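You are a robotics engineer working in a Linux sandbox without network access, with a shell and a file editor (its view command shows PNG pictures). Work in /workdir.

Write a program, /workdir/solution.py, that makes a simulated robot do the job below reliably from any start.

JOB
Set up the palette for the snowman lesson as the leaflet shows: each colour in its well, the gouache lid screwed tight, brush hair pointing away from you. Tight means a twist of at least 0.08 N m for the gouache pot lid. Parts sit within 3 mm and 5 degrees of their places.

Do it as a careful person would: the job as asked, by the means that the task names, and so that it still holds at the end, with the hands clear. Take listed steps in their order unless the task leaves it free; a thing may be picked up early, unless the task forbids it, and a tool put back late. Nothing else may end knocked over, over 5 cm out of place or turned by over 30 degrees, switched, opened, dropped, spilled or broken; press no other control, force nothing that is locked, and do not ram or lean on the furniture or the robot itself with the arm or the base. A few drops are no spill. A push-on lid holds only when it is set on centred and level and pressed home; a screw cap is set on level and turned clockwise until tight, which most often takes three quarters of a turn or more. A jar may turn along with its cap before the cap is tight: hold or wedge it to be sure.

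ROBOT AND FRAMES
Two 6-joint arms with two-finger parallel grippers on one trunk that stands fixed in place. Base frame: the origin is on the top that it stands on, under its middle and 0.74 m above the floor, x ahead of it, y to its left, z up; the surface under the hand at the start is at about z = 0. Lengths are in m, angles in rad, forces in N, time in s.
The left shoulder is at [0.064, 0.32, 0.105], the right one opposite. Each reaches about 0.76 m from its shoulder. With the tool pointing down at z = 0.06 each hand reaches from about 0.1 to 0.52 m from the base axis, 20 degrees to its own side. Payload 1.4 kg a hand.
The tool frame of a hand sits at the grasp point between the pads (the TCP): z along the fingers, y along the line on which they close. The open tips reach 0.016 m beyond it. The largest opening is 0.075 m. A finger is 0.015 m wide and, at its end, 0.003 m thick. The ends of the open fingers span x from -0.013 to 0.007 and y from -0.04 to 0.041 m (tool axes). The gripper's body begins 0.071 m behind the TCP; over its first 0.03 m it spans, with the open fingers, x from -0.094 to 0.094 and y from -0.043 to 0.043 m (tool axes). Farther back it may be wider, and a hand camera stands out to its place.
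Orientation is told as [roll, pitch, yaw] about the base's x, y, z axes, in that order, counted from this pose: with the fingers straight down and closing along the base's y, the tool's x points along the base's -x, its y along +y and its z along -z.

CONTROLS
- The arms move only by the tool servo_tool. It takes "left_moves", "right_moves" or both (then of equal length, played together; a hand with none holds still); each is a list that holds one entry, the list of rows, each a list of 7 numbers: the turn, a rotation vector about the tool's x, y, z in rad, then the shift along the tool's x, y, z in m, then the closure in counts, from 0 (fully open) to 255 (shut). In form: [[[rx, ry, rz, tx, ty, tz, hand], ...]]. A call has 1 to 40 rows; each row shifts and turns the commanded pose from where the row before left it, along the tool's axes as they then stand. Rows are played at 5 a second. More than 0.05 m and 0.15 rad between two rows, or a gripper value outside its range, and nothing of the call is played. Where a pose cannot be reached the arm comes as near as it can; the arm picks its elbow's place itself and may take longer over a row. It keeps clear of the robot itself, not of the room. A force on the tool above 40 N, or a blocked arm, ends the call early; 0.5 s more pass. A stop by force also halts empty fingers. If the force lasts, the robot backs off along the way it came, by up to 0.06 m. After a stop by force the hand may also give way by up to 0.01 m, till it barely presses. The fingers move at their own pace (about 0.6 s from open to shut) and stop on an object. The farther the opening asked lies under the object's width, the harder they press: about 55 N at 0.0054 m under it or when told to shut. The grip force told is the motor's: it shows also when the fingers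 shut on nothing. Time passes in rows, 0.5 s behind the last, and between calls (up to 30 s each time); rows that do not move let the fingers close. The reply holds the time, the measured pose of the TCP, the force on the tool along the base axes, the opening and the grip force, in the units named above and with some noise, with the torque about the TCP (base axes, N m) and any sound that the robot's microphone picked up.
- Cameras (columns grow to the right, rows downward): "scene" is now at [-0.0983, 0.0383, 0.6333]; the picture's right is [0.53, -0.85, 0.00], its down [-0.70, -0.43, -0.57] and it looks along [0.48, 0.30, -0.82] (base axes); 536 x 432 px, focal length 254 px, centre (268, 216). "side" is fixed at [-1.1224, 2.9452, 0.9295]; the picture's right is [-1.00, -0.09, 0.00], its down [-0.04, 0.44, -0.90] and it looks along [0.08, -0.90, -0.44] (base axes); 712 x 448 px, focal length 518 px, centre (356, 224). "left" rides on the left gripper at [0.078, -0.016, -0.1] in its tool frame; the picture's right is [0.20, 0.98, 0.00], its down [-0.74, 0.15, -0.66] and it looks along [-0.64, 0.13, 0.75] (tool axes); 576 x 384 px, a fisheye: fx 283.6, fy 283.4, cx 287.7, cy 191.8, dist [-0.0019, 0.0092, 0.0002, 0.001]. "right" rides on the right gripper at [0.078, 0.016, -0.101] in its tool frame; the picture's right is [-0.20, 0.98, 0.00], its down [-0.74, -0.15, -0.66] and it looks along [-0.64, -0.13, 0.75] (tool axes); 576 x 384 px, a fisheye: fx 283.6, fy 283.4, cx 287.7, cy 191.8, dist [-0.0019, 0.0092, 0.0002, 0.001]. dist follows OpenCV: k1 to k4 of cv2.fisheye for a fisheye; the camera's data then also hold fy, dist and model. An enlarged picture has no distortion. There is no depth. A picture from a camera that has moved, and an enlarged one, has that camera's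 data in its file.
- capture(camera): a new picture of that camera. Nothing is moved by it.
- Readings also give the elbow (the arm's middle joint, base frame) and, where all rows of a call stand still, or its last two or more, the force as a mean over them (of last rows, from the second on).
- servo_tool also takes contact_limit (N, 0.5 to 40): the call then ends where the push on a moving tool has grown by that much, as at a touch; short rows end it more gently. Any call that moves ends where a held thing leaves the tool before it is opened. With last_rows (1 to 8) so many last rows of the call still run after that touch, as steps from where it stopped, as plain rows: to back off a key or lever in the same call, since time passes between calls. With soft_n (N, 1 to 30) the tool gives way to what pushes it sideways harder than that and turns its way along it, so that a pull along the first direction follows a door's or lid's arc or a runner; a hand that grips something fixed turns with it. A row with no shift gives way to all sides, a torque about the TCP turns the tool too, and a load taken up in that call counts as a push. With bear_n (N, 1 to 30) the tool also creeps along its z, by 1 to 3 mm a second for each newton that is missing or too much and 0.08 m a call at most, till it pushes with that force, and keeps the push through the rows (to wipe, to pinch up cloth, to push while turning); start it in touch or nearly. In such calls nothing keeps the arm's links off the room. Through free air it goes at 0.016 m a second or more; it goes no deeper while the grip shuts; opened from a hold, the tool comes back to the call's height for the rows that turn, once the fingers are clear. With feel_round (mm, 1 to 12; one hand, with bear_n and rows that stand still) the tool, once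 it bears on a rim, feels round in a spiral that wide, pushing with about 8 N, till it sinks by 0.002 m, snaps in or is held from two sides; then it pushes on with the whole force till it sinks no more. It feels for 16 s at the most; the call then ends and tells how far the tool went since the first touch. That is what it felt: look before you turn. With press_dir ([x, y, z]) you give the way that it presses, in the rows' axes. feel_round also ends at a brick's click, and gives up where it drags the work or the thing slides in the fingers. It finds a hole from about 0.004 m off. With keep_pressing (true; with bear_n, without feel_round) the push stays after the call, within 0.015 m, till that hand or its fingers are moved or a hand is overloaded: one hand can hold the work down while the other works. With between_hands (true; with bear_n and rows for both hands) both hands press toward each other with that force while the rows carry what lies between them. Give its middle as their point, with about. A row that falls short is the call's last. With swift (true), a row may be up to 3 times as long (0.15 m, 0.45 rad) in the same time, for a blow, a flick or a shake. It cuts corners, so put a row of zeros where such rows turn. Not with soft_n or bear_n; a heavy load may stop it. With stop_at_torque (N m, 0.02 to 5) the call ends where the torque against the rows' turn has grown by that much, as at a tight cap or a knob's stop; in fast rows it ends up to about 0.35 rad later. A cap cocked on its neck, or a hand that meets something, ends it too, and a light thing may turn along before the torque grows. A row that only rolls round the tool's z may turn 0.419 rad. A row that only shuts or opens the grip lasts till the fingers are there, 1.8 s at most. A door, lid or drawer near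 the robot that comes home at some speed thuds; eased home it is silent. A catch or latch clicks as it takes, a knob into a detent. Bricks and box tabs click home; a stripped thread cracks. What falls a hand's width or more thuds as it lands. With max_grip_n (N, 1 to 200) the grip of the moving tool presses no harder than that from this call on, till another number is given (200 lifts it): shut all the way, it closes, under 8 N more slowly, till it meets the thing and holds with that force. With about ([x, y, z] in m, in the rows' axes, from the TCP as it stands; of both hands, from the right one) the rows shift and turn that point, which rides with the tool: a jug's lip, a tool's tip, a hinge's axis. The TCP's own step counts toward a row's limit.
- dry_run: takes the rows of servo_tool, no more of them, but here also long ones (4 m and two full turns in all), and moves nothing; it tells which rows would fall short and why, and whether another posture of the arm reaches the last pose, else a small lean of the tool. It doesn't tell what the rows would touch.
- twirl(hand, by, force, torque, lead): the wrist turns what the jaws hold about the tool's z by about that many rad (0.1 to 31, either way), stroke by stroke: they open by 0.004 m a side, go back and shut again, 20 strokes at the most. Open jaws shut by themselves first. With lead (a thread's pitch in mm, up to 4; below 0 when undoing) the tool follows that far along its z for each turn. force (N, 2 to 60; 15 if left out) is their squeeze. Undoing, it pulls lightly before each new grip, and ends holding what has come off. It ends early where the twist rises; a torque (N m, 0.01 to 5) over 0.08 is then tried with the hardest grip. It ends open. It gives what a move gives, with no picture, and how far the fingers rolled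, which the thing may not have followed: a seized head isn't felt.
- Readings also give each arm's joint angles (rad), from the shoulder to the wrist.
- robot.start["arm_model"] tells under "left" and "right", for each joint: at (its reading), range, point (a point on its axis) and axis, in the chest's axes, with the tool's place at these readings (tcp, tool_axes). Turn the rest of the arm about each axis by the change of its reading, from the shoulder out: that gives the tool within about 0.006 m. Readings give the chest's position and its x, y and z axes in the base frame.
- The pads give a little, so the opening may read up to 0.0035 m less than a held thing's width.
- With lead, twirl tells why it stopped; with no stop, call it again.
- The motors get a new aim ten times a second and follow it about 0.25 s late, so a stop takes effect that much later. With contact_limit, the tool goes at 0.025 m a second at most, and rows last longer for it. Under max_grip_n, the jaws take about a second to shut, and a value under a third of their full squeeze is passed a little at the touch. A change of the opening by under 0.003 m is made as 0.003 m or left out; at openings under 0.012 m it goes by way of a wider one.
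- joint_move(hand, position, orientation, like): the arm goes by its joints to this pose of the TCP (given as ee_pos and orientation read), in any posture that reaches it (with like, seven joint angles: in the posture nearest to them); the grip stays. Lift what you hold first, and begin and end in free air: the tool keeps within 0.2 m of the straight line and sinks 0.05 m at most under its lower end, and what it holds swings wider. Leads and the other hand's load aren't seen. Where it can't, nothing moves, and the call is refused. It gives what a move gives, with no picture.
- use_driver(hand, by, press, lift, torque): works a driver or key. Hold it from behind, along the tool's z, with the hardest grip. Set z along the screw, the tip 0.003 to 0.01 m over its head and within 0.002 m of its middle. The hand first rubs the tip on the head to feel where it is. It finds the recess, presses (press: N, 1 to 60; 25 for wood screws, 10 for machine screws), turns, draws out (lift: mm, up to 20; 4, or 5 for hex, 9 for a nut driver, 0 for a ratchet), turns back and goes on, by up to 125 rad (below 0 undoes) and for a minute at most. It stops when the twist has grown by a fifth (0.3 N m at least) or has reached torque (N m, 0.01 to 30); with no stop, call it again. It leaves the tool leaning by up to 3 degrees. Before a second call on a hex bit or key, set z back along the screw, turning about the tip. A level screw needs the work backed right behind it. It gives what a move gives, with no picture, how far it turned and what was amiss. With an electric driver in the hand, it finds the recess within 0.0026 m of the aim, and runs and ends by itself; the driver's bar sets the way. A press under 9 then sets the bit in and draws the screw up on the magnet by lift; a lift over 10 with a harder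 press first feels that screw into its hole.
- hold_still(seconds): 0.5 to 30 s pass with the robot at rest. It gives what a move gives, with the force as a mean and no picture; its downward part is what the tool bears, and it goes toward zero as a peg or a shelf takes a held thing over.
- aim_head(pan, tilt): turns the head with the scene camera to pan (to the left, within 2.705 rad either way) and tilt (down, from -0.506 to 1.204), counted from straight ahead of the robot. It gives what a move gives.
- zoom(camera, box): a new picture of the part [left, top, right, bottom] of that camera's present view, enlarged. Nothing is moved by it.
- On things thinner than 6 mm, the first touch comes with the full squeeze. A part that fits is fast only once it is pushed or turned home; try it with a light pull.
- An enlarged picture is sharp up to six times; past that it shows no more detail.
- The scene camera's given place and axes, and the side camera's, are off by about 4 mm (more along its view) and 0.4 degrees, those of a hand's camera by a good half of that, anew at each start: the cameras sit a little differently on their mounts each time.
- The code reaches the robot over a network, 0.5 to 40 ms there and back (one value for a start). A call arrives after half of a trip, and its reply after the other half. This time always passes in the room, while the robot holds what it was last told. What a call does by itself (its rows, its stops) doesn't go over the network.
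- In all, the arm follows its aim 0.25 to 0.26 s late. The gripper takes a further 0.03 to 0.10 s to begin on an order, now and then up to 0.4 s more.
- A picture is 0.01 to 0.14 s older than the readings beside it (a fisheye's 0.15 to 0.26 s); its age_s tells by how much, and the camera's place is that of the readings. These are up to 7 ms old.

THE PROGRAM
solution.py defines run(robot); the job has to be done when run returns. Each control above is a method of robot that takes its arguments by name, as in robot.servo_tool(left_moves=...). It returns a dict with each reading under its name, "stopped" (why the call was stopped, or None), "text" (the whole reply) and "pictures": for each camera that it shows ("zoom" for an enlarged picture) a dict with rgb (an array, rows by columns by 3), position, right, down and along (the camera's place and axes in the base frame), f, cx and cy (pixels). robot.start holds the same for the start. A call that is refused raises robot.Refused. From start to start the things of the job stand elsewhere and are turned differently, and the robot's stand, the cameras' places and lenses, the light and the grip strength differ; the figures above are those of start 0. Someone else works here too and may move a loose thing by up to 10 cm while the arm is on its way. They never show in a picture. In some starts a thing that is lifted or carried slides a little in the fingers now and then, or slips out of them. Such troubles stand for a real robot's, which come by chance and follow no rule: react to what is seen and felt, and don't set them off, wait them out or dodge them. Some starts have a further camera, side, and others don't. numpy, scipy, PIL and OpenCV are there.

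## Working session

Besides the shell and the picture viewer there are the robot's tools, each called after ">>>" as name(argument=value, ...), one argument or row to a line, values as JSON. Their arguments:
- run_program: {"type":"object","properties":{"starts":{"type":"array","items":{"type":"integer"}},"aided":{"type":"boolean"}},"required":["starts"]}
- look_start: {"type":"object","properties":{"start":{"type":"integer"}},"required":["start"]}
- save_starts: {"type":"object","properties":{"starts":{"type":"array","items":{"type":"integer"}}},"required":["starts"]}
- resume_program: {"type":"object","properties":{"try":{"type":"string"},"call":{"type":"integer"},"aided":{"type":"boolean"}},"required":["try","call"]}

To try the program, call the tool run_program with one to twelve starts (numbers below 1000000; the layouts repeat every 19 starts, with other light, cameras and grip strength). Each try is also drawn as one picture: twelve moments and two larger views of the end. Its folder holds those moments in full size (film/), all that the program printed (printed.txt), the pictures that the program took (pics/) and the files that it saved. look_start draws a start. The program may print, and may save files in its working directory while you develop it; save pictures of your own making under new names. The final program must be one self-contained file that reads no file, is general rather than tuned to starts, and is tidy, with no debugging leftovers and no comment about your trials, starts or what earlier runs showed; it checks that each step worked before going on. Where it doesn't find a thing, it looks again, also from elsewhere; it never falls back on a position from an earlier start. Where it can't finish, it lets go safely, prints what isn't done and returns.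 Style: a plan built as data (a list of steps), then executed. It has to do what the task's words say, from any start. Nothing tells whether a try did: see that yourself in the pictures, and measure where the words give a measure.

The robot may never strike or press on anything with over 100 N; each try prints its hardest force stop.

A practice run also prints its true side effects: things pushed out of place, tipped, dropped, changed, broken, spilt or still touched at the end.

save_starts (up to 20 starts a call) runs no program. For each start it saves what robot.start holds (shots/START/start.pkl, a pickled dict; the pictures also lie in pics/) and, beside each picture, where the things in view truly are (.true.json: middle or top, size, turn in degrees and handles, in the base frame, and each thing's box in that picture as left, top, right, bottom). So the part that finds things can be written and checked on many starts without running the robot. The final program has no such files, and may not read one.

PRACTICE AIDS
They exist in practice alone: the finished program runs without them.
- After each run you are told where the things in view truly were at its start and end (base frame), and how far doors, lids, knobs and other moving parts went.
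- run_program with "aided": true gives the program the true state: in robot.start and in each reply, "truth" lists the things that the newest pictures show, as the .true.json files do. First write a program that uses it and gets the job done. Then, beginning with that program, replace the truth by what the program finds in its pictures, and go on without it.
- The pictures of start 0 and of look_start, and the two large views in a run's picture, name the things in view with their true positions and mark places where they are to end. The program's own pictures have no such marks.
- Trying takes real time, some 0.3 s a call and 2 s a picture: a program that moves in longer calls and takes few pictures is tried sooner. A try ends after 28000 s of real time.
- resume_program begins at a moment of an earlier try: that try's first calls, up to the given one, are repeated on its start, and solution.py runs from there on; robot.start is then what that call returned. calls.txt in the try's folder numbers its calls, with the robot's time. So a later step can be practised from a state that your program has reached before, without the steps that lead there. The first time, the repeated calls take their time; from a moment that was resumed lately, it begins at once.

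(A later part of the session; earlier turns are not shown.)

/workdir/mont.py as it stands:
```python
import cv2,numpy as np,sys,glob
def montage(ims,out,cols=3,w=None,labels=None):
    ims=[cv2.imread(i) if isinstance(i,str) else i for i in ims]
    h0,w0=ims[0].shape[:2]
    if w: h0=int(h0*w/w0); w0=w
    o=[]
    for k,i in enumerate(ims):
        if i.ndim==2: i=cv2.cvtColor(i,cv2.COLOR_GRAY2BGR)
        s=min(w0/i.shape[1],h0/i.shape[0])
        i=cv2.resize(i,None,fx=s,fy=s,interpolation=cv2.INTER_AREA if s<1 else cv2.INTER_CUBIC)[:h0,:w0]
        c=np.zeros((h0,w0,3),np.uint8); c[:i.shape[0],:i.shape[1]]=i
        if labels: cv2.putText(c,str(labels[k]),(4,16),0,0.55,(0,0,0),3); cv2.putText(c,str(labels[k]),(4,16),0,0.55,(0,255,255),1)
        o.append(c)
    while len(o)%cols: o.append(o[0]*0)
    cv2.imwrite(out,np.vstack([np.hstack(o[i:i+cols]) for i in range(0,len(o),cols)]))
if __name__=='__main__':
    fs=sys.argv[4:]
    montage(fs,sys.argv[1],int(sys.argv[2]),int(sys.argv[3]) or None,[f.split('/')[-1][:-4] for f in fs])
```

```bash
cd /workdir && sed -n 320,620p src/i_job.py; cat build.py devtail.py
```

```text
    def carry(self, arm, frame):
        """Brings the load over this pose and looks whether it can still be set down there; gives the picture."""
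        thing, hold = arm.load, arm.hold
        self.travel(arm, lifted_of(frame @ inv(hold), thing, frame))
        self.check_grip(arm)
        view = self.inspect_load(arm)
        self.check_hold(arm, hold, frame)
        return view

    def check_hold(self, arm, hold, frame):
        thing = arm.load
        shift, turn = gap(hold, arm.hold)
        if (shift > 5 * MM or turn > 6 * DEG) and not access(arm, self.desk.obstacles(arm), thing, frame, inv(arm.hold),
                                                             Planner.PUT_GAPS):
            raise Trouble("the %s has shifted in the fingers" % thing.name)

    def rest(self, arm, frame):
        """Sets the load down at a resting place."""
        thing = arm.load
        self.carry(arm, frame)
        tool = frame @ inv(arm.hold)
        arm.slide(raised(tool, 0.035))
        arm.slide(raised(tool, 0.007), speed=0.12, contact_limit=TOUCH_FORCE)
        arm.slide(raised(tool, -0.008), speed=0.04, contact_limit=5)
        self.check_grip(arm)
        if arm.tool[2, 3] > tool[2, 3] + 0.007:
            self.desk.blocked.append(frame[:3, 3])
            raise Trouble("something lies where the %s was to rest" % thing.name)
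        self.release(arm)
        thing.frame = settled(self.desk, thing.kind, thing.frame)

    def unload(self, arm):
        """Sets the load down on a free spot however it is held, or else right under the hand."""
        thing, hold = arm.load, arm.hold
        turns = [rot(yaw * Z) @ (arm.tool @ hold)[:3, :3] for yaw in np.arange(0, 360, 30) * DEG]
        for frame in itertools.chain.from_iterable(Planner(self.desk, thing).spots(turns)):
            over = raised(frame @ inv(hold), 0.04)
            if self.has_room(arm, over) and arm.straight(raised(over, -0.05), start=over):
                with contextlib.suppress(Trouble):
                    self.travel(arm, over)
                break
        drop = apply(arm.tool @ hold, thing.skin)[:, 2].min() + 0.005
        arm.slide(raised(arm.tool, -drop), speed=0.08, contact_limit=TOUCH_FORCE)
        self.release(arm)
        thing.frame = settled(self.desk, thing.kind, thing.frame)

    def line_up(self, arm, home):
        """Carries the load to its place; gives the palette's pose as this hand sees it."""
        desk = self.desk
        close = self.carry(arm, desk.palette @ home)
        views = [arm.look(), close]
        fit = self.palette_in(views, arm)
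        if fit.score < 0.6:
            fit = self.palette_in(views, arm, True)
        if fit.score < 0.6 or gap(fit.frame, desk.palette)[0] > 0.012:
            self.palette_doubted = True
            raise Trouble("the palette is not where it was seen")
        seen = inv(arm.tool) @ fit.frame
        arm.learn(seen, fit.covariance, desk.palette)
        return arm.tool @ seen

    def take_aim(self, arm, palette, home, height):
        """Holds the load at this height over its place till it is seen to be steady; gives the palette's pose."""
        desk, thing = self.desk, arm.load
        for _ in range(4):
            hold = arm.hold
            arm.slide(raised(palette @ home, height) @ inv(hold), speed=0.2)
            self.check_grip(arm)
            view = self.inspect_load(arm)
            palette = refine([view.without(desk.hulls(view))], palette_edges, palette, palette,
                             np.repeat([1 * MM, 0.15 * DEG], 3), (8, 5, 3, 2, 2)).frame
            self.check_hold(arm, hold, palette @ home)
            if norm(apply(hold, thing.skin) - apply(arm.hold, thing.skin), axis=1).max() < 2 * MM:
                break
        return palette

    def insert(self, arm, home):
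        """Lowers the load into its place."""
        def over(height):
            return raised(palette @ home, depth + height) @ inv(arm.hold)

        palette, depth = self.line_up(arm, home), arm.load.entry
        arm.slide(over(0.016))
        for attempt, offset in enumerate(SEARCH):
            if attempt % 2 == 0:
                palette = self.take_aim(arm, palette, home, depth + 0.006)
            arm.slide(pose(offset) @ over(0.003), speed=0.1)
            arm.slide(pose(offset) @ over(-0.005), speed=0.05, contact_limit=TOUCH_FORCE)
            self.check_grip(arm)
            if arm.tool[2, 3] < over(-0.0028)[2, 3]:
                arm.slide(over(-depth - 0.0012), speed=0.06, contact_limit=TOUCH_FORCE)
                return
            arm.slide(over(0.006), speed=0.2)
        self.palette_doubted = True
        raise Trouble("the %s does not go into its place" % arm.load.name)

    def confirm(self, arm, thing):
        """Looks from the hand whether the thing sits in its place."""
        desk, kind = self.desk, thing.kind
        view = arm.look(thing.middle, 0.06 + kind.half[0])
        palette = self.palette_in([view], arm).frame
        view = view.without(desk.hulls(view, thing))
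        home = aligned(kind, palette @ thing.home, thing.frame)
        fit = fit_in_place(view, thing, home)
        fit = close_fit(desk, view, kind, thing.middle, fit)
        thing.placed = fit.score > 0.45 and is_home(thing, fit.frame, home)
        if fit.score > 0.45:
            thing.frame = desk.palette @ inv(palette) @ fit.frame
        return thing.placed

    # ---- the lid

    def turn_lid(self, arm, angle):
        """Turns the lid along its thread, clockwise if above zero, as far as the wrist goes.

        Gives how far it went, and whether the twist stopped it."""
        tool, first = arm.tool, arm.joints[5]
        centre, path = pose((tool @ arm.hold)[:3, 3]), []
        for count, turn in enumerate(np.sign(angle) * np.arange(0.03, abs(angle), 0.095)):
            sunk = min(0.5 * count, 1) * MM + THREAD_PITCH * turn / (2 * np.pi)
            joints = arm.solve(raised(centre @ turned(-turn * Z) @ inv(centre) @ tool, -sunk))
            if joints is None:
                break
            path.append(joints)
        reason = arm.play(arm.rows(path), stop_at_torque=LID_TORQUE * (1 if angle > 0 else 4))
        return abs(arm.joints[5] - first), reason is not None

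    def stroke(self, lid):
        """Grips the lid on the pot and turns it once; tells whether it has come to a firm stop."""
        planner = Planner(self.desk, lid)
        seats = planner.seats(planner.keys)
        if not seats:
            raise Trouble("no hand can turn the lid")
        (arm, index), seat = min(seats.items(), key=lambda item: item[1].cost)
        self.employ(arm)
        arm.open_to(WIDEST)
        self.travel(arm, hover_of(seat.tool, lid, lid.frame))
        if not self.confirm(arm, lid):
            raise Trouble("the lid does not sit on the pot")
        grip = planner.grips[index]
        self.grasp(arm, lid, pose(lid.frame[:3, 3], seat.frame[:3, :3]) @ grip, lid.kind.width + 0.012)
        arm.load, arm.hold = lid, inv(grip)
        try:
            firm = self.turn_lid(arm, STROKE)[1]
            if firm:
                slack, firm = self.turn_lid(arm, 1.0)
                firm = firm and slack < 0.5
        finally:
            self.release(arm)
        if not self.confirm(arm, lid):
            raise Trouble("the lid does not sit on the pot")
        return firm

    # ---- the steps; each tells whether it is done

    def place(self, name):
        thing = self.things[name]
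        if thing.kind is LID and not self.things["gouache pot"].placed:
            raise Trouble("the gouache pot is not in its well")
        if not thing.placed:
            self.advance(thing)
        return thing.placed

    def tighten(self, name):
        """Turns the lid till it stops firmly with its thread used up."""
        lid = self.things[name]
        if self.place(name) and not self.lid_tight:
            firm = self.stroke(lid)
            sunk = (self.desk.palette @ lid.home)[2, 3] - lid.frame[2, 3]
            self.lid_tight = firm and sunk > lid.sink - 1.5 * MM
        return self.lid_tight

    def advance(self, thing, homeward=True):
        """Makes one transfer: home if the grip allows it, else to a resting place."""
        desk = self.desk
        arm = next((arm for arm in self.arms if arm.load is thing), None)
        transfer = None
        if arm is None:
            if thing.frame is None:
                self.find(thing)
            for other in lying_on(desk, thing):
                return self.advance(other, False)
            transfer = self.approach(thing, homeward)
            if thing.placed:
                return
            if transfer is None:
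                other = hindrance(desk, thing) if homeward else None
                if other is None:
                    raise Trouble("no hand gets at the %s" % thing.name)
                return self.advance(other, False)
            arm = transfer.arm
            self.pick(thing, transfer)
        if transfer is None or transfer.pick.askew or arm.opening > thing.kind.width + 1 * MM:
            self.inspect_load(arm)
            transfer = Planner(desk, thing).next_transfer(homeward, arm)
            if transfer is None:
                return self.unload(arm)
        if not transfer.home:
            return self.rest(arm, transfer.put.frame)
        self.insert(arm, inv(desk.palette) @ transfer.put.frame)
        try:
            if thing.kind is LID:
                self.turn_lid(arm, STROKE)
        finally:
            self.release(arm)
        if not self.confirm(arm, thing):
            raise Trouble("the %s does not sit in its place" % thing.name)

    def clear_hands(self):
        for arm in self.arms:
            self.back_off(arm)
            if arm.load is not None:
                self.unload(arm)
        for arm in self.arms:
            self.take_posture(arm, PARKED)

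    def review(self):
        """Looks at the palette with the head's camera; what is not seen in its place counts as undone."""
        desk = self.desk
        for arm in self.arms:
            self.take_posture(arm, SWUNG_BACK + PARKED)
        self.check_palette()
        views = [self.head_view(apply(desk.palette, (0, side, 0.01)), 0.125) for side in (0.095, -0.095)]
        for thing in desk.things:
            if thing.placed and not (thing.kind is POT and self.things["lid"].placed):
                view = views[int(thing.home[1, 3] < 0)]
                home = desk.palette @ thing.home
                fit = fit_in_place(view.without(desk.hulls(view, thing)), thing, home)
                thing.placed = (fit.score > 0.5 and is_home(thing, fit.frame, home, 1.5)
                                and mismatch(thing, colour_of(view, thing.kind, fit.frame)) < 1.2)
        return True

    def recover(self, troubles):
        """Frees the hands after a trouble, and looks over the desk anew if the troubles go on."""
        for arm in self.arms:
            self.back_off(arm)
            arm.mishaps += 1
            if arm.load is not None and arm.mishaps > 2:
                self.unload(arm)
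        if self.desk is not None and (self.palette_doubted or troubles % 3 == 0):
            self.palette_doubted = False
            self.survey([thing for thing in self.desk.lying() if not thing.placed])
            self.check_palette()

    def carry_out(self, step):
        """Works at a step till it is done or the attempts are used up."""
        troubles, pending = 0, False
        for _ in range(ATTEMPTS):
            try:
                if pending:
                    pending = False
                    self.recover(troubles)
                for arm in self.arms:
                    if arm.load is not None and (arm.load.name,) != step.arguments:
                        self.advance(arm.load, False)
                if step.action(self, *step.arguments):
                    return True
            except (Trouble, self.robot.Refused) as trouble:
                print("%s: %s" % (step.words, trouble))
                troubles, pending = troubles + 1, True
        with contextlib.suppress(Trouble, self.robot.Refused):
            self.recover(1)
        return False


# ------------------------------------------------------------------- the plan

Step = namedtuple("Step", "words action arguments")


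def make_plan():
    """The leaflet's steps in its order."""
    plan = []
    for thing in parts():
        plan.append(Step("put the %s in its place" % thing.name, Job.place, (thing.name,)))
        if thing.kind is LID:
            plan.append(Step("screw the lid tight", Job.tighten, (thing.name,)))
    return plan


PREPARATION = [Step("find the palette", Job.orient, ()), Step("look over the desk", Job.look_round, ())]
REVIEW = Step("look over the palette", Job.review, ())


def run(robot):
    job, plan = Job(robot), make_plan()
    undone = plan
    if all(job.carry_out(step) for step in PREPARATION):
        for step in plan + [REVIEW]:
            job.carry_out(step)
        undone = [step for step in plan if not job.carry_out(step)]
        with contextlib.suppress(Trouble, robot.Refused):
            job.clear_hands()
    for step in undone:
        print("Not done:", step.words)
    if not undone:
        print("The palette is set up.")
"""build.py [dev]: writes solution.py"""
import sys,glob
src=''.join(open(f).read() for f in sorted(glob.glob('/workdir/src/*.py')))
if len(sys.argv)>1: src+='\n\n'+open('/workdir/devtail.py').read()+'\n'+(open(sys.argv[1]).read() if sys.argv[1]!='dev' else '')
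open('/workdir/solution.py','w').write(src)
compile(src,'solution.py','exec'); print(len(src.splitlines()),'lines')
# ======== development only
import pickle,time,traceback,sys,os
np.set_printoptions(suppress=True,linewidth=200)
class Dev:
    robot=None; job=None; fits=[]; t0=time.time(); lines=open('trace.txt','w'); shots=0
def say(*a):
    print('[%d %.0fs %.0f]'%(Dev.robot.calls,Dev.robot.clock,time.time()-Dev.t0),*a,file=Dev.lines,flush=True)
class Logged:
    def __init__(s,robot,calls=0):
        s._r=robot; s.start=robot.start; s.Refused=robot.Refused; s.calls=calls; s.clock=0; s.truth={}; s.log=[]; s.see(robot.start)
    def see(s,r):
        s.clock=r.get('clock',s.clock)
        for x in r.get('truth') or []: s.truth[x['name']]=x
    def __getattr__(s,n):
        def f(**k):
            r=getattr(s._r,n)(**k); s.calls+=1; s.see(r)
            s.log.append((s.calls,n,k,{a:b for a,b in r.items() if a not in('pictures','truth')}))
            if r.get('stopped') and 'as much as was asked' not in r['stopped']: say('   STOPPED',r['stopped'])
            t=r.get('text','')
            if 'ound' in t or 'heard' in t: say('   TEXT',[l for l in t.splitlines() if 'ound' in l or 'heard' in l])
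            return r
        return f
def six(F): return '(%s | %s)'%(' '.join('%.1f'%(v*1e3) for v in F[:3,3]),' '.join('%.1f'%(v/DEG) for v in rotvec(F)))
TRUE_NAMES={'round brush':'crimson sable brush','wash brush':'teal wash brush','gouache pot':'square gouache pot','dipper':'steel dipper'}
def true_of(thing):
    return Dev.robot.truth.get(TRUE_NAMES.get(thing.name,thing.name.replace(' pan',' paint pan')))
def true_text(thing):
    x=true_of(thing)
    if not x: return ''
    off=round((Dev.job.desk.origin[1,3]-.285)/.05)*.05
    c=np.array(x.get('centre',x.get('middle',(0,0,0))))-[.35,.285+off,PALETTE_TOP]-middle_of(thing.kind,thing.home)
    return 'TRUE rel home %s yaw %s tilt %s'%((c*1e3).round(1),x.get('yaw'),x.get('tilt'))
def true_err(thing):
    x=true_of(thing)
    if not x: return ''
    off=round((Dev.job.desk.origin[1,3]-.285)/.05)*.05
    return 'ERR %s'%((apply(inv(Dev.job.desk.origin),thing.middle)-(np.array(x['centre'])-[.35,.285+off,PALETTE_TOP]))*1e3).round(1)
_aligned=aligned
def aligned(*a):
    Dev.fit=Dev.last; return _aligned(*a)
def keep(view,tag,**data):
    Dev.shots+=1
    d=dict(view.__dict__); d['image']=None; d['spread']={}; d['rgb']=cv2.imencode('.jpg',view.rgb,[1,97,cv2.IMWRITE_JPEG_SAMPLING_FACTOR,cv2.IMWRITE_JPEG_SAMPLING_FACTOR_444])[1]; d['hidden']=cv2.imencode('.png',view.hidden)[1]
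    os.makedirs('views',exist_ok=True)
    pickle.dump(dict(view=d,state=state(Dev.job),truth=dict(Dev.robot.truth),**data),open('views/%04d_%s.pkl'%(Dev.robot.calls,tag),'wb'))
ARM_KEYS='mishaps errors footing sightings closure hold aim reading opening joints mount_error stated_mount white reply'.split()
def state(job):
    return dict(arms=[{**{k:getattr(a,k) for k in ARM_KEYS if k!='reply'},'load':a.load and a.load.name} for a in job.arms],
        things={n:dict(frame=t.frame,placed=t.placed,refuted=list(t.refuted),missed=list(t.missed)) for n,t in job.things.items()},
        desk=job.desk and (job.desk.origin,job.desk.palette),head_error=job.head_error,white=job.white,calls=Dev.robot.calls)
def restore(job,st):
    for a,d in zip(job.arms,st['arms']): a.__dict__.update(d); a.load=d['load'] and job.things[d['load']]
    for n,d in st['things'].items(): job.things[n].__dict__.update(d)
    job.desk=Desk(st['desk'][0],list(job.things.values()),job.arms); job.desk.palette=st['desk'][1]; job.head_error=st['head_error']; job.white=st['white']
def checkpoint(tag):
    os.makedirs('states',exist_ok=True)
    pickle.dump(state(Dev.job),open('states/%04d.pkl'%Dev.robot.calls,'wb')); say('CHECKPOINT',tag)
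def begin(robot,resume=None):
    """resume: (run folder, call)"""
    Dev.robot=R=Logged(robot)
    if resume:
        base=resume[0]
        R.start=pickle.load(open('/workdir/runs/%s/start.pkl'%base,'rb'))
    pickle.dump(dict(R.start),open('start.pkl','wb'))
    Dev.job=job=Job(R)
    if resume:
        restore(job,pickle.load(open('/workdir/runs/%s/states/%04d.pkl'%resume,'rb')))
        R.calls=resume[1]; job.head=View(R.capture(camera='scene')['pictures']['scene'])
    return job
def finish():
    pickle.dump(Dev.robot.log,open('log.pkl','wb'))
def wrap_method(cls,name,after=None,before=None):
    f=getattr(cls,name)
    def g(s,*a,**k):
        if before: before(s,*a,**k)
        try: r=f(s,*a,**k)
        except Trouble as e:
            if not hasattr(e,'told'): e.told=1; say('TROUBLE in',name,':',e)
            raise
        if after: after(r,s,*a,**k)
        return r
    setattr(cls,name,g)
_refine=refine
def refine(*a,**k):
    f=_refine(*a,**k); Dev.last=f; return f
_best=best_fit
def best_fit(*a):
    f=_best(*a); Dev.last=f; return f
wrap_method(Arm,'look',lambda r,s,*a:keep(r,s.side+('_zoom' if a else '_wide')))
wrap_method(Job,'head_view',lambda r,s,*a:keep(r,'head'))
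wrap_method(Arm,'find_fingers',lambda r,s:say('fingers',s.side,r,'%.2f'%Dev.last.score,six(s.mount_error)))
wrap_method(Arm,'learn',lambda r,s,seen,c,p:say('learn',s.side,(s.errors*np.r_[[1/DEG]*8,[1e3]*3]).round(1),'res',six(inv(p)@s.tool@seen)))
wrap_method(Job,'palette_in',lambda r,s,*a,**k:say('palette %.2f seen %.2f'%(r.score,r.seen),six(inv(s.desk.palette)@r.frame)))
def _ex_before(s,arm,t): Dev.before=t.frame
wrap_method(Job,'examine',lambda r,s,arm,t:say('examine',t.name,'moved',((t.middle-middle_of(t.kind,Dev.before))*1e3).round(1),'%.1f deg'%(gap(t.frame,Dev.before)[1]/DEG),'tilt %.1f'%(tilt_of(t.frame)/DEG),'z %.1f'%(t.frame[2,3]*1e3),'score %.2f'%Dev.fit.score,true_err(t)),_ex_before)
def _il_before(s,arm): Dev.before=arm.hold
wrap_method(Job,'inspect_load',lambda r,s,arm:say('load %.2f/%.2f'%(Dev.last.score,Dev.last.seen),'change (tool axes)',((arm.hold[:3,3]-Dev.before[:3,3])*1e3).round(1),(rotvec(arm.hold@inv(Dev.before))/DEG).round(1),'y %.1f'%(apply(arm.hold,arm.load.kind.pinch)[1]*1e3),'w %.1f'%(arm.opening*1e3),true_text(arm.load)),_il_before)
def _slide(r,s,*frames,**k):
    frame=frames[-1]
    if k.get('speed',.5)>.3: return
    e=s.tool@inv(frame); say('   miss',((s.tool[:3,3]-frame[:3,3])*1e3).round(1),(rotvec(e)/DEG).round(1),'F',s.reply[s.side+'_contact_force'],'STOP' if r else '',true_text(s.load) if s.load else '')
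wrap_method(Arm,'slide',_slide)
def _tr(r,s,*a):
    sl=lambda x:np.arccos(-x.tool[2,2])/DEG
    say('plan',s.thing.name,r and '%s cost %.1f slant %.0f/%.0f open %.0f home %s skew %.0f to %s'%(r.arm.side,r.cost,sl(r.pick),sl(r.put),r.pick.opening*1e3,r.home,gap(r.pick.tool,r.pick.frame@r.grip)[1]/DEG,six(r.put.frame)))
wrap_method(Planner,'next_transfer',_tr)
wrap_method(Job,'pick',lambda _,s,t,r:say('picked',t.name,'w %.1f'%(r.arm.opening*1e3),r.arm.reply[r.arm.side+'_gripper_force']))
wrap_method(Job,'confirm',lambda r,s,arm,t:say('CONFIRMED' if r else 'NOT CONFIRMED',t.name,'%.2f'%Dev.last.score,six(inv(s.desk.palette@t.home)@aligned(t.kind,t.frame,s.desk.palette@t.home)),true_text(t)))
wrap_method(Job,'survey',lambda r,s,*a:say('surveyed; missing',[t.name for t in s.desk.things if t.frame is None],'tilted',[(t.name,round(tilt_of(t.frame)/DEG)) for t in s.desk.lying() if tilt_of(t.frame)>.15]))
wrap_method(Job,'check_palette',lambda r,s:say('head palette %.2f'%Dev.last.score,six(s.desk.palette)))
for _n in('travel','rest','insert','line_up','release','calibrate','place','advance','take_aim','carry','find','grasp','stroke'): wrap_method(Job,_n)
wrap_method(Job,'turn_lid',lambda r,s,arm,a:say('turn_lid %.2f %s'%r,'F',arm.reply[arm.side+'_contact_force'],'M',arm.reply[arm.side+'_moment'],'w %.1f'%(arm.opening*1e3),'tool',six(inv(s.desk.palette@arm.load.home)@arm.tool@arm.hold),true_text(s.things['gouache pot'])))
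wrap_method(Job,'unload',None,lambda s,arm:say('UNLOAD',arm.load.name))
wrap_method(Job,'review',lambda r,s:say('REVIEW undone',[t.name for t in s.desk.things if not t.placed]))
def _co(r,s,step):
    say('STEP',step.words,'done' if r else 'FAILED')
    if s.desk and Dev.robot.calls>getattr(Dev,'at',0): checkpoint(step.words); Dev.at=Dev.robot.calls
wrap_method(Job,'carry_out',_co)
_run,_Job=run,Job
def run(robot):
    job=begin(robot,globals().get('RESUME')); Job.__init__=lambda s,r:(s.__dict__.update(job.__dict__),setattr(Dev,'job',s))[1]
    try: _run(job.robot)
    except Exception: say('CRASH',traceback.format_exc()); _print('CRASH',traceback.format_exc().splitlines()[-1])
    say('END'); finish()
_print=print
def print(*a,**k):
    if 'file' in k: return _print(*a,**k)
    say('PRINT',*a)
    if str(a[0]).startswith(('Not done','The palette is set')): _print(*a)
```

```bash
cd /workdir && cat t45.py; cat h.py; cat t41.py; cat t14.py; cat ed.py tr.sh
```

```text
from dims2 import *
def dish(p,eye):
    Lo,Wo,z,Li,Wi,Lf,Wf,Ln,Wn=p; G={}
    for side,near,(o,i,f,n_,length,n),nm in zip(SIDES,near_sides(eye,(.079,.032)),((Lo,Li,Lf,Ln,21,18),(Wo,Wi,Wf,Wn,66,40))*2,('end','side')*2):
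        if near: add(G,nm+' foot',al(side,f,0,length,NOWHERE,NOWHERE,n)); add(G,nm+' near-inner',al(side,n_,z,length,-side,n=n))
        else: add(G,nm+' outer',al(side,o,z,length,side,n=n)); add(G,nm+' inner',al(side,i,z,length,-side,n=n))
    return G
fitdims(views_of('dish'),dish,[74.8,28,20.5,72.3,25.5,73.4,26.6,72.3,25.5],1.0,'Lo Wo z Li Wi Lf Wf Ln Wn')
def pot(p,eye):
    hw,zb,zt,so,sz,rf,zf,rn,zn,ri,zi,rs,cv=p; G={}; t=unit(eye*[1,1,0])
    for side,near in zip(SIDES,near_sides(eye,(.019,.019))):
        u=np.cross(Z,side)
        if near:
            add(G,'label top',al(side,18,zt,14.5,-Z,side)); add(G,'label bottom',al(side,18,zb,14.5,Z,side))
            for s in(1,-1): add(G,'label side',fl(MM*(18*side+s*hw*u+3*Z),MM*(18*side+s*hw*u+24*Z),-s*u,side,8))
            add(G,'foot',al(side,17.5,0,14,side,side))
        else: add(G,'shoulder',al(side,so,sz,14,NOWHERE))
    for nm,r,z,sel in(('neck far',rf,zf,-1),('neck near',rn,zn,1),('paint',ri,zi,0)):
        c=circle(z*MM*Z,r*MM,0); d=circle(NOWHERE,1,0)[:,0]@t; add(G,nm,c[sel*d>.1] if sel else c)
    for s in(1,-1):
        k=rot(s*np.arccos(min(1,.014/norm(eye[:2])))*Z)@t; add(G,'neck side',fl(MM*(rs*k+35*Z),MM*(rs*k+44*Z),n=4))
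    nears=near_sides(eye,(.019,.019))
    for k in range(4):
        if nears[k]!=nears[(k+1)%4]:
            c=SIDES[k]+SIDES[(k+1)%4]; d=unit((eye-.015*c)*[1,1,0]); n=np.cross(Z,d); n*=np.sign(n@c); q=(18-cv)*c+cv*n
            add(G,'corner',fl(MM*(q+3*Z),MM*(q+27*Z),n=8))
    return G
def visible(E,eye):
    s=eye-E[:,0]; ok=np.ones(len(E),bool)
    for z in(.036,.04,.044,.046):
        q=E[:,0]+s*((z-E[:,0,2])/s[:,2])[:,None]; ok&=(norm(q[:,:2],axis=1)>.0146)|(E[:,0,2]>.033)
    return ok
pot.visible=visible
fitdims(views_of('pot'),pot,[15.8,2,25.2,17.9,30.5,13.4,45.5,13.9,45.5,12,45.5,14,3],1.0,'hw zb zt so sz rf zf rn zn ri zi rs cv')
def dip(p,eye):
    ri,zi,rj,zj,ro,zo,rn,zn,rs,rf=p; G={}; t=unit(eye*[1,1,0]); d=circle(NOWHERE,1,0,count=48)[:,0]@t
    for nm,r,z,sel,o in(('inner near',ri,zi,1,-1),('inner far',rj,zj,-1,-1),('outer far',ro,zo,-1,0),('outer near',rn,zn,1,0),('foot',rf,0,1,0)):
        add(G,nm,circle(z*MM*Z,r*MM,o,count=48)[sel*d>(.4 if nm=='foot' else 0)])
    for s in(1,-1):
        k=rot(s*np.arccos(min(1,.025/norm(eye[:2])))*Z)@t; add(G,'side',fl(MM*(rs*k+2*Z),MM*(rs*k+44*Z),n=14))
    return G
fitdims(views_of('dipper'),dip,[21.9,46,21.9,46,25,46,25,46,24.9,24.9],1.0,'ri zi rj zj ro zo rn zn rs rf')
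"""harness for head surveys"""
from dev import *
import pickle,time,sys,re,os
T=pickle.load(open('truth.pkl','rb'))
OFF={0:0,1:0,4:0,6:0,7:-.1,9:-.1,15:-.35,2:-.4,3:-.4,8:-.4,11:-.4,14:-.4,17:-.4,5:-.5,10:-.5,12:-.5,16:-.5,18:-.5,13:-.6}
TN={'round brush':'crimson sable brush','wash brush':'teal wash brush','gouache pot':'square gouache pot','dipper':'steel dipper'}
def tname(t): return TN.get(t.name,t.name.replace(' pan',' paint pan'))
def layout(run): return int(run.split('start')[1])%19
def true_frame(job,t,x,L):
    P=pose((.35,.285+OFF[L],PALETTE_TOP)); R=rot(x['yaw']*DEG*Z); c=np.array(x['centre'])
    if x.get('tilt',0)>3:
        l=apply(inv(P),c); out=min([(abs(l[0]+.17),-X),(abs(l[0]-.17),X),(abs(l[1]-.45),Y)],key=lambda a:a[0])[1]
        R=rot(np.cross(Z,out)*x['tilt']*DEG)@R
    return job.desk.origin@inv(P)@pose(c-R[:,2]*t.kind.height/2,R)
def start_truth(job,L):
    out={}
    for t in job.desk.things:
        x=T[L].get(tname(t))
        if t.kind is ROUND_BRUSH: x=dict(centre=(.35,-.135+OFF[L],.029),yaw=0)
        if x: out[t.name]=true_frame(job,t,x,L)
    return out
def calls(run,tag='head'): return [int(os.path.basename(f)[:4]) for f in sorted(glob.glob('runs/%s/views/*_%s.pkl'%(run,tag)))]
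def surveys(run,n=3):
    """first n postures: lists of tiles"""
    cs=calls(run); groups=[[cs[0]]]
    for a,b in zip(cs,cs[1:]):
        if b==a+1: groups[-1].append(b)
        elif b-a<5 and len(groups)<n: groups.append([b])
        else: break
    return [g[1:] for g in groups if len(g)>5]
RUNS=['018_start%d'%s for s in(0,1,2,4,5,13)]+['013_start3','013_start12']
# whole survey on saved tiles
from h import *
def one(run):
    G=surveys(run); job=shot(run,G[0][0])[1]; tr=start_truth(job,layout(run)); desk=job.desk; t0=time.time()
    for t in desk.things: t.frame=None
    S=[]; unseen=desk.things; rounds=[]
    for g in G:
        if unseen:
            rounds.append([shot(run,c)[0] for c in g]); S+=job.sweep_for(rounds[-1],LEVEL,unseen); unseen=set(desk.things)-set(claim(desk,S))
    t1=time.time()
    for vs in rounds: S+=job.sweep_for(vs,FALLEN,[t for t in unseen if t.frame is None]); claim(desk,S)
    o=[]
    for t in desk.things:
        F=t.frame if t.frame is not None else t.hunch
        if F is None: o.append(t.name[:4]+':MISSING'); continue
        if t.name not in tr: o.append('%s:%s'%(t.name[:4],(middle_of(t.kind,F)*100).round(1))); continue
        d=norm(middle_of(t.kind,F)-middle_of(t.kind,tr[t.name])); a=gap(F if t.kind is DISH else aligned(t.kind,F,tr[t.name]),tr[t.name])[1]/DEG
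        if d>.007 or a>7 or t.frame is None: o.append('%s:%s%.0fmm/%.0fdeg'%(t.name[:4],'hunch '*(t.frame is None),d*1e3,a))
    return '%s %d/%d %.0f+%.0fs %s'%(run,len(rounds),len(G),t1-t0,time.time()-t1,' '.join(o))
if __name__=='__main__':
    import multiprocessing as mp
    print('\n'.join(mp.Pool(2).map(one,sys.argv[1:] or RUNS,1)))
from dev import *
import pickle,time,sys
T=pickle.load(open('truth.pkl','rb'))
OFF={0:0,1:0,4:0,6:0,7:-.1,9:-.1,15:-.35,2:-.4,3:-.4,8:-.4,11:-.4,14:-.4,17:-.4,5:-.5,10:-.5,12:-.5,16:-.5,18:-.5,13:-.6}
class Fake:
    def __init__(s,start): s.start=start
NAMES=['leaf green','lemon','orange','ochre','turquoise','cobalt','violet','grey','sienna','red','rose','black']
def world(L):
    st=pickle.load(open('shots/%d/start.pkl'%L,'rb')); arms=[Arm(Fake(st),s) for s in('left','right')]
    P=pose((.35,.285+OFF[L],PALETTE_TOP)); th=[]
    def put(t,key,flip=0):
        x=[v for n,v in T[L].items() if key in n]
        if not x: return
        x=x[0]; R=rot(x['yaw']*DEG*Z); c=np.array(x['centre'])
        if x['tilt']>3:
            l=apply(inv(P),c); out=min([(abs(l[0]+.17),-X),(abs(l[0]-.17),X),(abs(l[1]-.45),Y)],key=lambda a:a[0])[1]
            R=rot(np.cross(Z,out)*x['tilt']*DEG)@R
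        t.frame=pose(c-R[:,2]*t.kind.height/2,R)
    for n,w in zip(NAMES,PAN_WELLS): t=Thing(n,PAN,(0,0,0),(*w,-.009)); put(t,n+' '); th.append(t)
    t=Thing('dish',DISH,(0,0,0),(*DISH_WELL,-.009),-np.pi/2); t.frame=pose((.3,.015+OFF[L],.009),rot(0*Z)); put(t,'dish'); th.append(t)
    t=Thing('pot',POT,(0,0,0),(*POT_WELL,-.009)); put(t,'pot'); th.append(t)
    t=Thing('dipper',DIPPER,(0,0,0),(*DIPPER_WELL,-.009)); put(t,'dipper'); th.append(t)
    t=Thing('teal',WASH_BRUSH,(0,0,0),(0,.171,.0155)); t.frame=pose((.35,-.075+OFF[L],.025)); th.append(t)
    t=Thing('redb',ROUND_BRUSH,(0,0,0),(0,.13,.014)); t.frame=pose((.35,-.13+OFF[L],.023)); th.append(t)
    return Desk(P,th,arms)
if __name__=='__main__':
  for L in map(int,sys.argv[1:]) if sys.argv[1:] else range(19):
    d=world(L); out=[]; t0=time.time()
    for t in d.things:
        if t.frame is None: out.append(t.name[:4]+':?'); continue
        o=''
        for k in range(3):
            p=Planner(d,t); tr=p.next_transfer(True)
            if tr is None: o+='NONE'; break
            sl=lambda a:np.arccos(-a.tool[2,2])/DEG
            o+='%s%.0f/%.0f'%(tr.arm.side[0],sl(tr.pick),sl(tr.put))+('*' if gap(tr.pick.tool,tr.pick.frame@tr.grip)[1]>.01 else '')+('!%.1f'%tr.pick.cost if tr.pick.cost>1.5 else '')
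            if tr.home: break
            t.frame=settled(d,t.kind,tr.put.frame); o+='~>' if tilt_of(tr.put.frame)>.1 else '>'
        out.append(t.name[:4]+':'+o)
        t.frame=d.palette@t.home
    print(L,OFF[L],' '.join(out),'%.0fs'%(time.time()-t0))
def sub(p,a,b,n=1):
    p='/workdir/src/'+p+'.py' if '.' not in p else '/workdir/'+p; s=open(p).read(); assert a in s,(p,a); open(p,'w').write(s.replace(a,b) if n==0 else s.replace(a,b,n))
def cut(p,a,b,new):
    p='/workdir/src/'+p+'.py' if '.' not in p else '/workdir/'+p; s=open(p).read(); i=s.index(a); j=s.index(b,i) if b else len(s); open(p,'w').write(s[:i]+new+s[j:])
#!/bin/bash
# tr.sh run [pattern]
for d in runs/$1; do echo "== $d"; awk '{k=substr($0,index($0,"]"))} k!=p1&&k!=p2&&k!=p3{print} {p3=p2;p2=p1;p1=k}' $d/trace.txt | grep -E "${2:-.}" | sed -E 's/TRUE rel home/T/; s/change \(tool axes\)//; s/^\[([0-9]+) [0-9]+s [0-9]+\]/\1/; s/ +/ /g; s/-0\.0 /0 /g; s/\[ /[/g; s/ \]/]/g' | cut -c1-${3:-170}; done
```

```bash
cd /workdir && cat dev.py t42.py t44.py; ls runs; ls v/*.pkl; nproc; free -g
```

```text
import sys,glob,pickle,importlib
def source(upto='z'):
    return ''.join(open(f).read() for f in sorted(glob.glob('/workdir/src/*.py')) if f.split('/')[-1][0]<=upto)
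open('/workdir/v/_all.py','w').write(source())
sys.path.insert(0,'/workdir/v')
from _all import *
from mont import montage
np.set_printoptions(suppress=True,linewidth=200)
def load(run): return pickle.load(open(glob.glob('/workdir/runs/'+run+'/log.pkl')[0],'rb'))
def views(log):
    out=[];last=None
    for n,k,r in log:
        if 'left_ee_pos' in r: last=r
        if n in('zoom','capture'):
            c=View(list(r['pictures'].values())[0]); c.name=k['camera']; c.kind=n; c.reading=last; out.append(c)
    return out
def draw(v,model,frame,im=None,k=2,col=None):
    if im is None: im=cv2.resize(v.rgb[:,:,::-1],None,fx=k,fy=k,interpolation=cv2.INTER_CUBIC)
    e,uv,n=imaged(v,model,frame)
    ok=v.shows(uv); e,uv,n=e[ok],uv[ok],n[ok]
    if len(e)==0: return im
    d,c=find_edges(v,e,uv,n,2)
    for p,dd,cc in zip(uv,d,c): cv2.circle(im,tuple(np.round(((p+.5)*k-.5)*16).astype(int)),18,col or ((0,255,0) if cc>0.03 and abs(dd)<1 else (0,0,255)),-1,cv2.LINE_AA,4)
    return im
def crop(v,im,frame,r=0.04,k=2):
    c=(v.project(frame[:3,3])*k).astype(int); h=int(r*v.scale(frame[:3,3])*k)
    return cv2.getRectSubPix(im,(2*h,2*h),(float(c[0]),float(c[1])))
def plane(v,frame,a,b,ra,rb,res=0.0001,gain=1):
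    """rectify the plane through frame origin spanned by a (right), b (up); 5 mm grid"""
    A,B=np.meshgrid(np.arange(ra[0],ra[1],res),np.arange(rb[1],rb[0],-res))
    o=np.clip(sample(v.rgb,v.project(apply(frame,A[...,None]*a+B[...,None]*b)))*float(gain),0,255).astype(np.uint8)[:,:,::-1].copy()
    for x in np.arange(np.ceil(ra[0]*200),ra[1]*200):
        for y in np.arange(np.ceil(rb[0]*200),rb[1]*200):
            cv2.circle(o,(int(round((x/200-ra[0])/res)),int(round((rb[1]-y/200)/res))),3 if x==0 and y==0 else 1,(0,0,255),-1)
    return o
def shot(run,call):
    """a kept view with the job's state at that moment"""
    f=glob.glob('/workdir/runs/%s/views/%04d_*.pkl'%(run,call))[0]; d=pickle.load(open(f,'rb')); v=View.__new__(View); v.__dict__.update(d['view'])
    v.rgb=cv2.imdecode(v.rgb,1); v.hidden=cv2.imdecode(v.hidden,0); v.image=cv2.GaussianBlur(v.rgb.astype(np.float32),(0,0),0.7)
    class R: start=pickle.load(open(f.split('/views')[0]+'/start.pkl','rb')); Refused=Exception
    job=Job(R); st=d['state']
    for a,e in zip(job.arms,st['arms']): a.__dict__.update(e); a.footing=e.get('footing',pose(a.errors[6:9])); a.errors=np.r_[a.errors,0,0][:11]; a.load=e['load'] and job.things[e['load']]
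    for n,e in st['things'].items(): job.things[n].__dict__.update(e)
    job.desk=Desk(st['desk'][0],list(job.things.values()),job.arms); job.desk.palette=st['desk'][1]; job.white=st['white']; job.truth=d['truth']
    return v,job
def six(F): return '(%s | %s)'%(' '.join('%.1f'%(v*1e3) for v in F[:3,3]),' '.join('%.1f'%(v/DEG) for v in rotvec(F)))
def tinted(v,im):
    m=cv2.resize(v.hidden,im.shape[1::-1],interpolation=cv2.INTER_NEAREST); c,_=cv2.findContours(m,cv2.RETR_LIST,cv2.CHAIN_APPROX_SIMPLE); cv2.drawContours(im,c,-1,(255,128,0),1); return im
from h import *
# t42 run:call ... draws the load's model at the fit found from the stored hold
ims=[]
for a in sys.argv[1:]:
    run,c=a.split(':'); v,job=shot(run,int(c)); arm=next(a for a in job.arms if a.load); t=arm.load; g=arm.tool@arm.hold
    f=refine([v],t.kind.edges,g,g,np.repeat([3*MM,5*DEG],3),(12,8,5,3,2,2)); print(a,round(f.score,2),six(inv(job.desk.palette@t.home)@aligned(t.kind,f.frame,job.desk.palette@t.home)),v.rgb.shape)
    ims.append(tinted(v,draw(v,t.kind.edges,f.frame)))
montage(ims,'v/a.png',2,800)
"""collects close views of a thing: (view, frame, prior sd, tag)"""
from h import *
def collect(name,runs):
    out=[]
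    for run in runs:
        L=layout(run); seen=set()
        for tag in('left_zoom','right_zoom'):
            for c in calls(run,tag):
                d=pickle.load(open('runs/%s/views/%04d_%s.pkl'%(run,c,tag),'rb')); st=d['state']['things'][name]
                if st['frame'] is None: continue
                V=View.__new__(View); V.__dict__.update(d['view']); k=next(t for t in parts() if t.name==name)
                arm=d['state']['arms'][tag[0]=='r']; held=arm['load']==name
                m=middle_of(k.kind,st['frame']); loc=apply(inv(V.frame),m); px=V.project(m)
                if not held and (loc[2]<.05 or norm(loc)>.24 or np.abs(px/V.size-.5).max()>.33): continue
                x=d['truth'].get(tname(k))
                if x and x.get('tilt',0)>1: continue
                v,job=shot(run,c); t=job.things[name]; arm=job.arms[tag[0]=='r']
                if held: F=arm.tool@arm.hold; F=pose(F[:3,3],rot(yaw_of(F)*Z)) ; sd=np.r_[4*MM,4*MM,4*MM,.9*DEG,.9*DEG,3*DEG]; kind='hand'
                else:
                    H=job.desk.palette@t.home
                    if gap(H,t.frame)[0]<.006 and x and abs(x['centre'][2]-(PALETTE_TOP+middle_of(t.kind,t.home)[2]))<.001:
                        P=job.palette_in([v],arm); P=refine([v.without(job.desk.hulls(v))],palette_edges,P.frame,P.frame,np.repeat([3*MM,1*DEG],3),(3,2,2))
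                        if P.score<.8: continue
                        F=aligned(t.kind,P.frame@t.home,t.frame); sd=np.r_[.6*MM,.6*MM,.25*MM,.25*DEG,.25*DEG,1.5*DEG]; kind='seat'
                    else:
                        f=pinpoint(v,t.kind.edges,[t.frame],.02,CLOSE_UP)
                        if f.score<.6 or tilt_of(f.frame)>6*DEG: continue
                        F=pose(f.frame[:3,3],rot(yaw_of(f.frame)*Z)); sd=np.r_[4*MM,4*MM,3*MM,.5*DEG,.5*DEG,3*DEG]; kind='rest'
                v=v.without(job.desk.hulls(v,t)); v.spread={}
                out.append((run,c,kind,v,F,sd))
    return out
if __name__=='__main__':
    for name in sys.argv[1:]:
        o=collect(name,RUNS+['013_start4']); 
        for x in o: x[3].image=None
        pickle.dump(o,open('v/views_%s.pkl'%name.split()[-1],'wb')); print(name,{k:sum(x[2]==k for x in o) for k in('hand','seat','rest')})
002_start0
003_start0
004_start0
004_start13
005_start2
006_start2
008_start0
008_start4
009_start2
010_start38
010_start41
010_start45
010_start48
010_start53
010_start56
011_start3
012_start0
013_start12
013_start3
013_start4
014_start4
015_start4
016_start12
016_start4
017_start13
018_start0
018_start1
018_start13
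018_start2
018_start4
018_start5
v/colours.pkl
v/dry.pkl
v/fits.pkl
v/fp.pkl
v/sight.pkl
v/views_dipper.pkl
v/views_dish.pkl
v/views_pot.pkl
2
               total        used        free      shared  buff/cache   available
Mem:               3           0           3           0           0           3
Swap:              0           0           0
```

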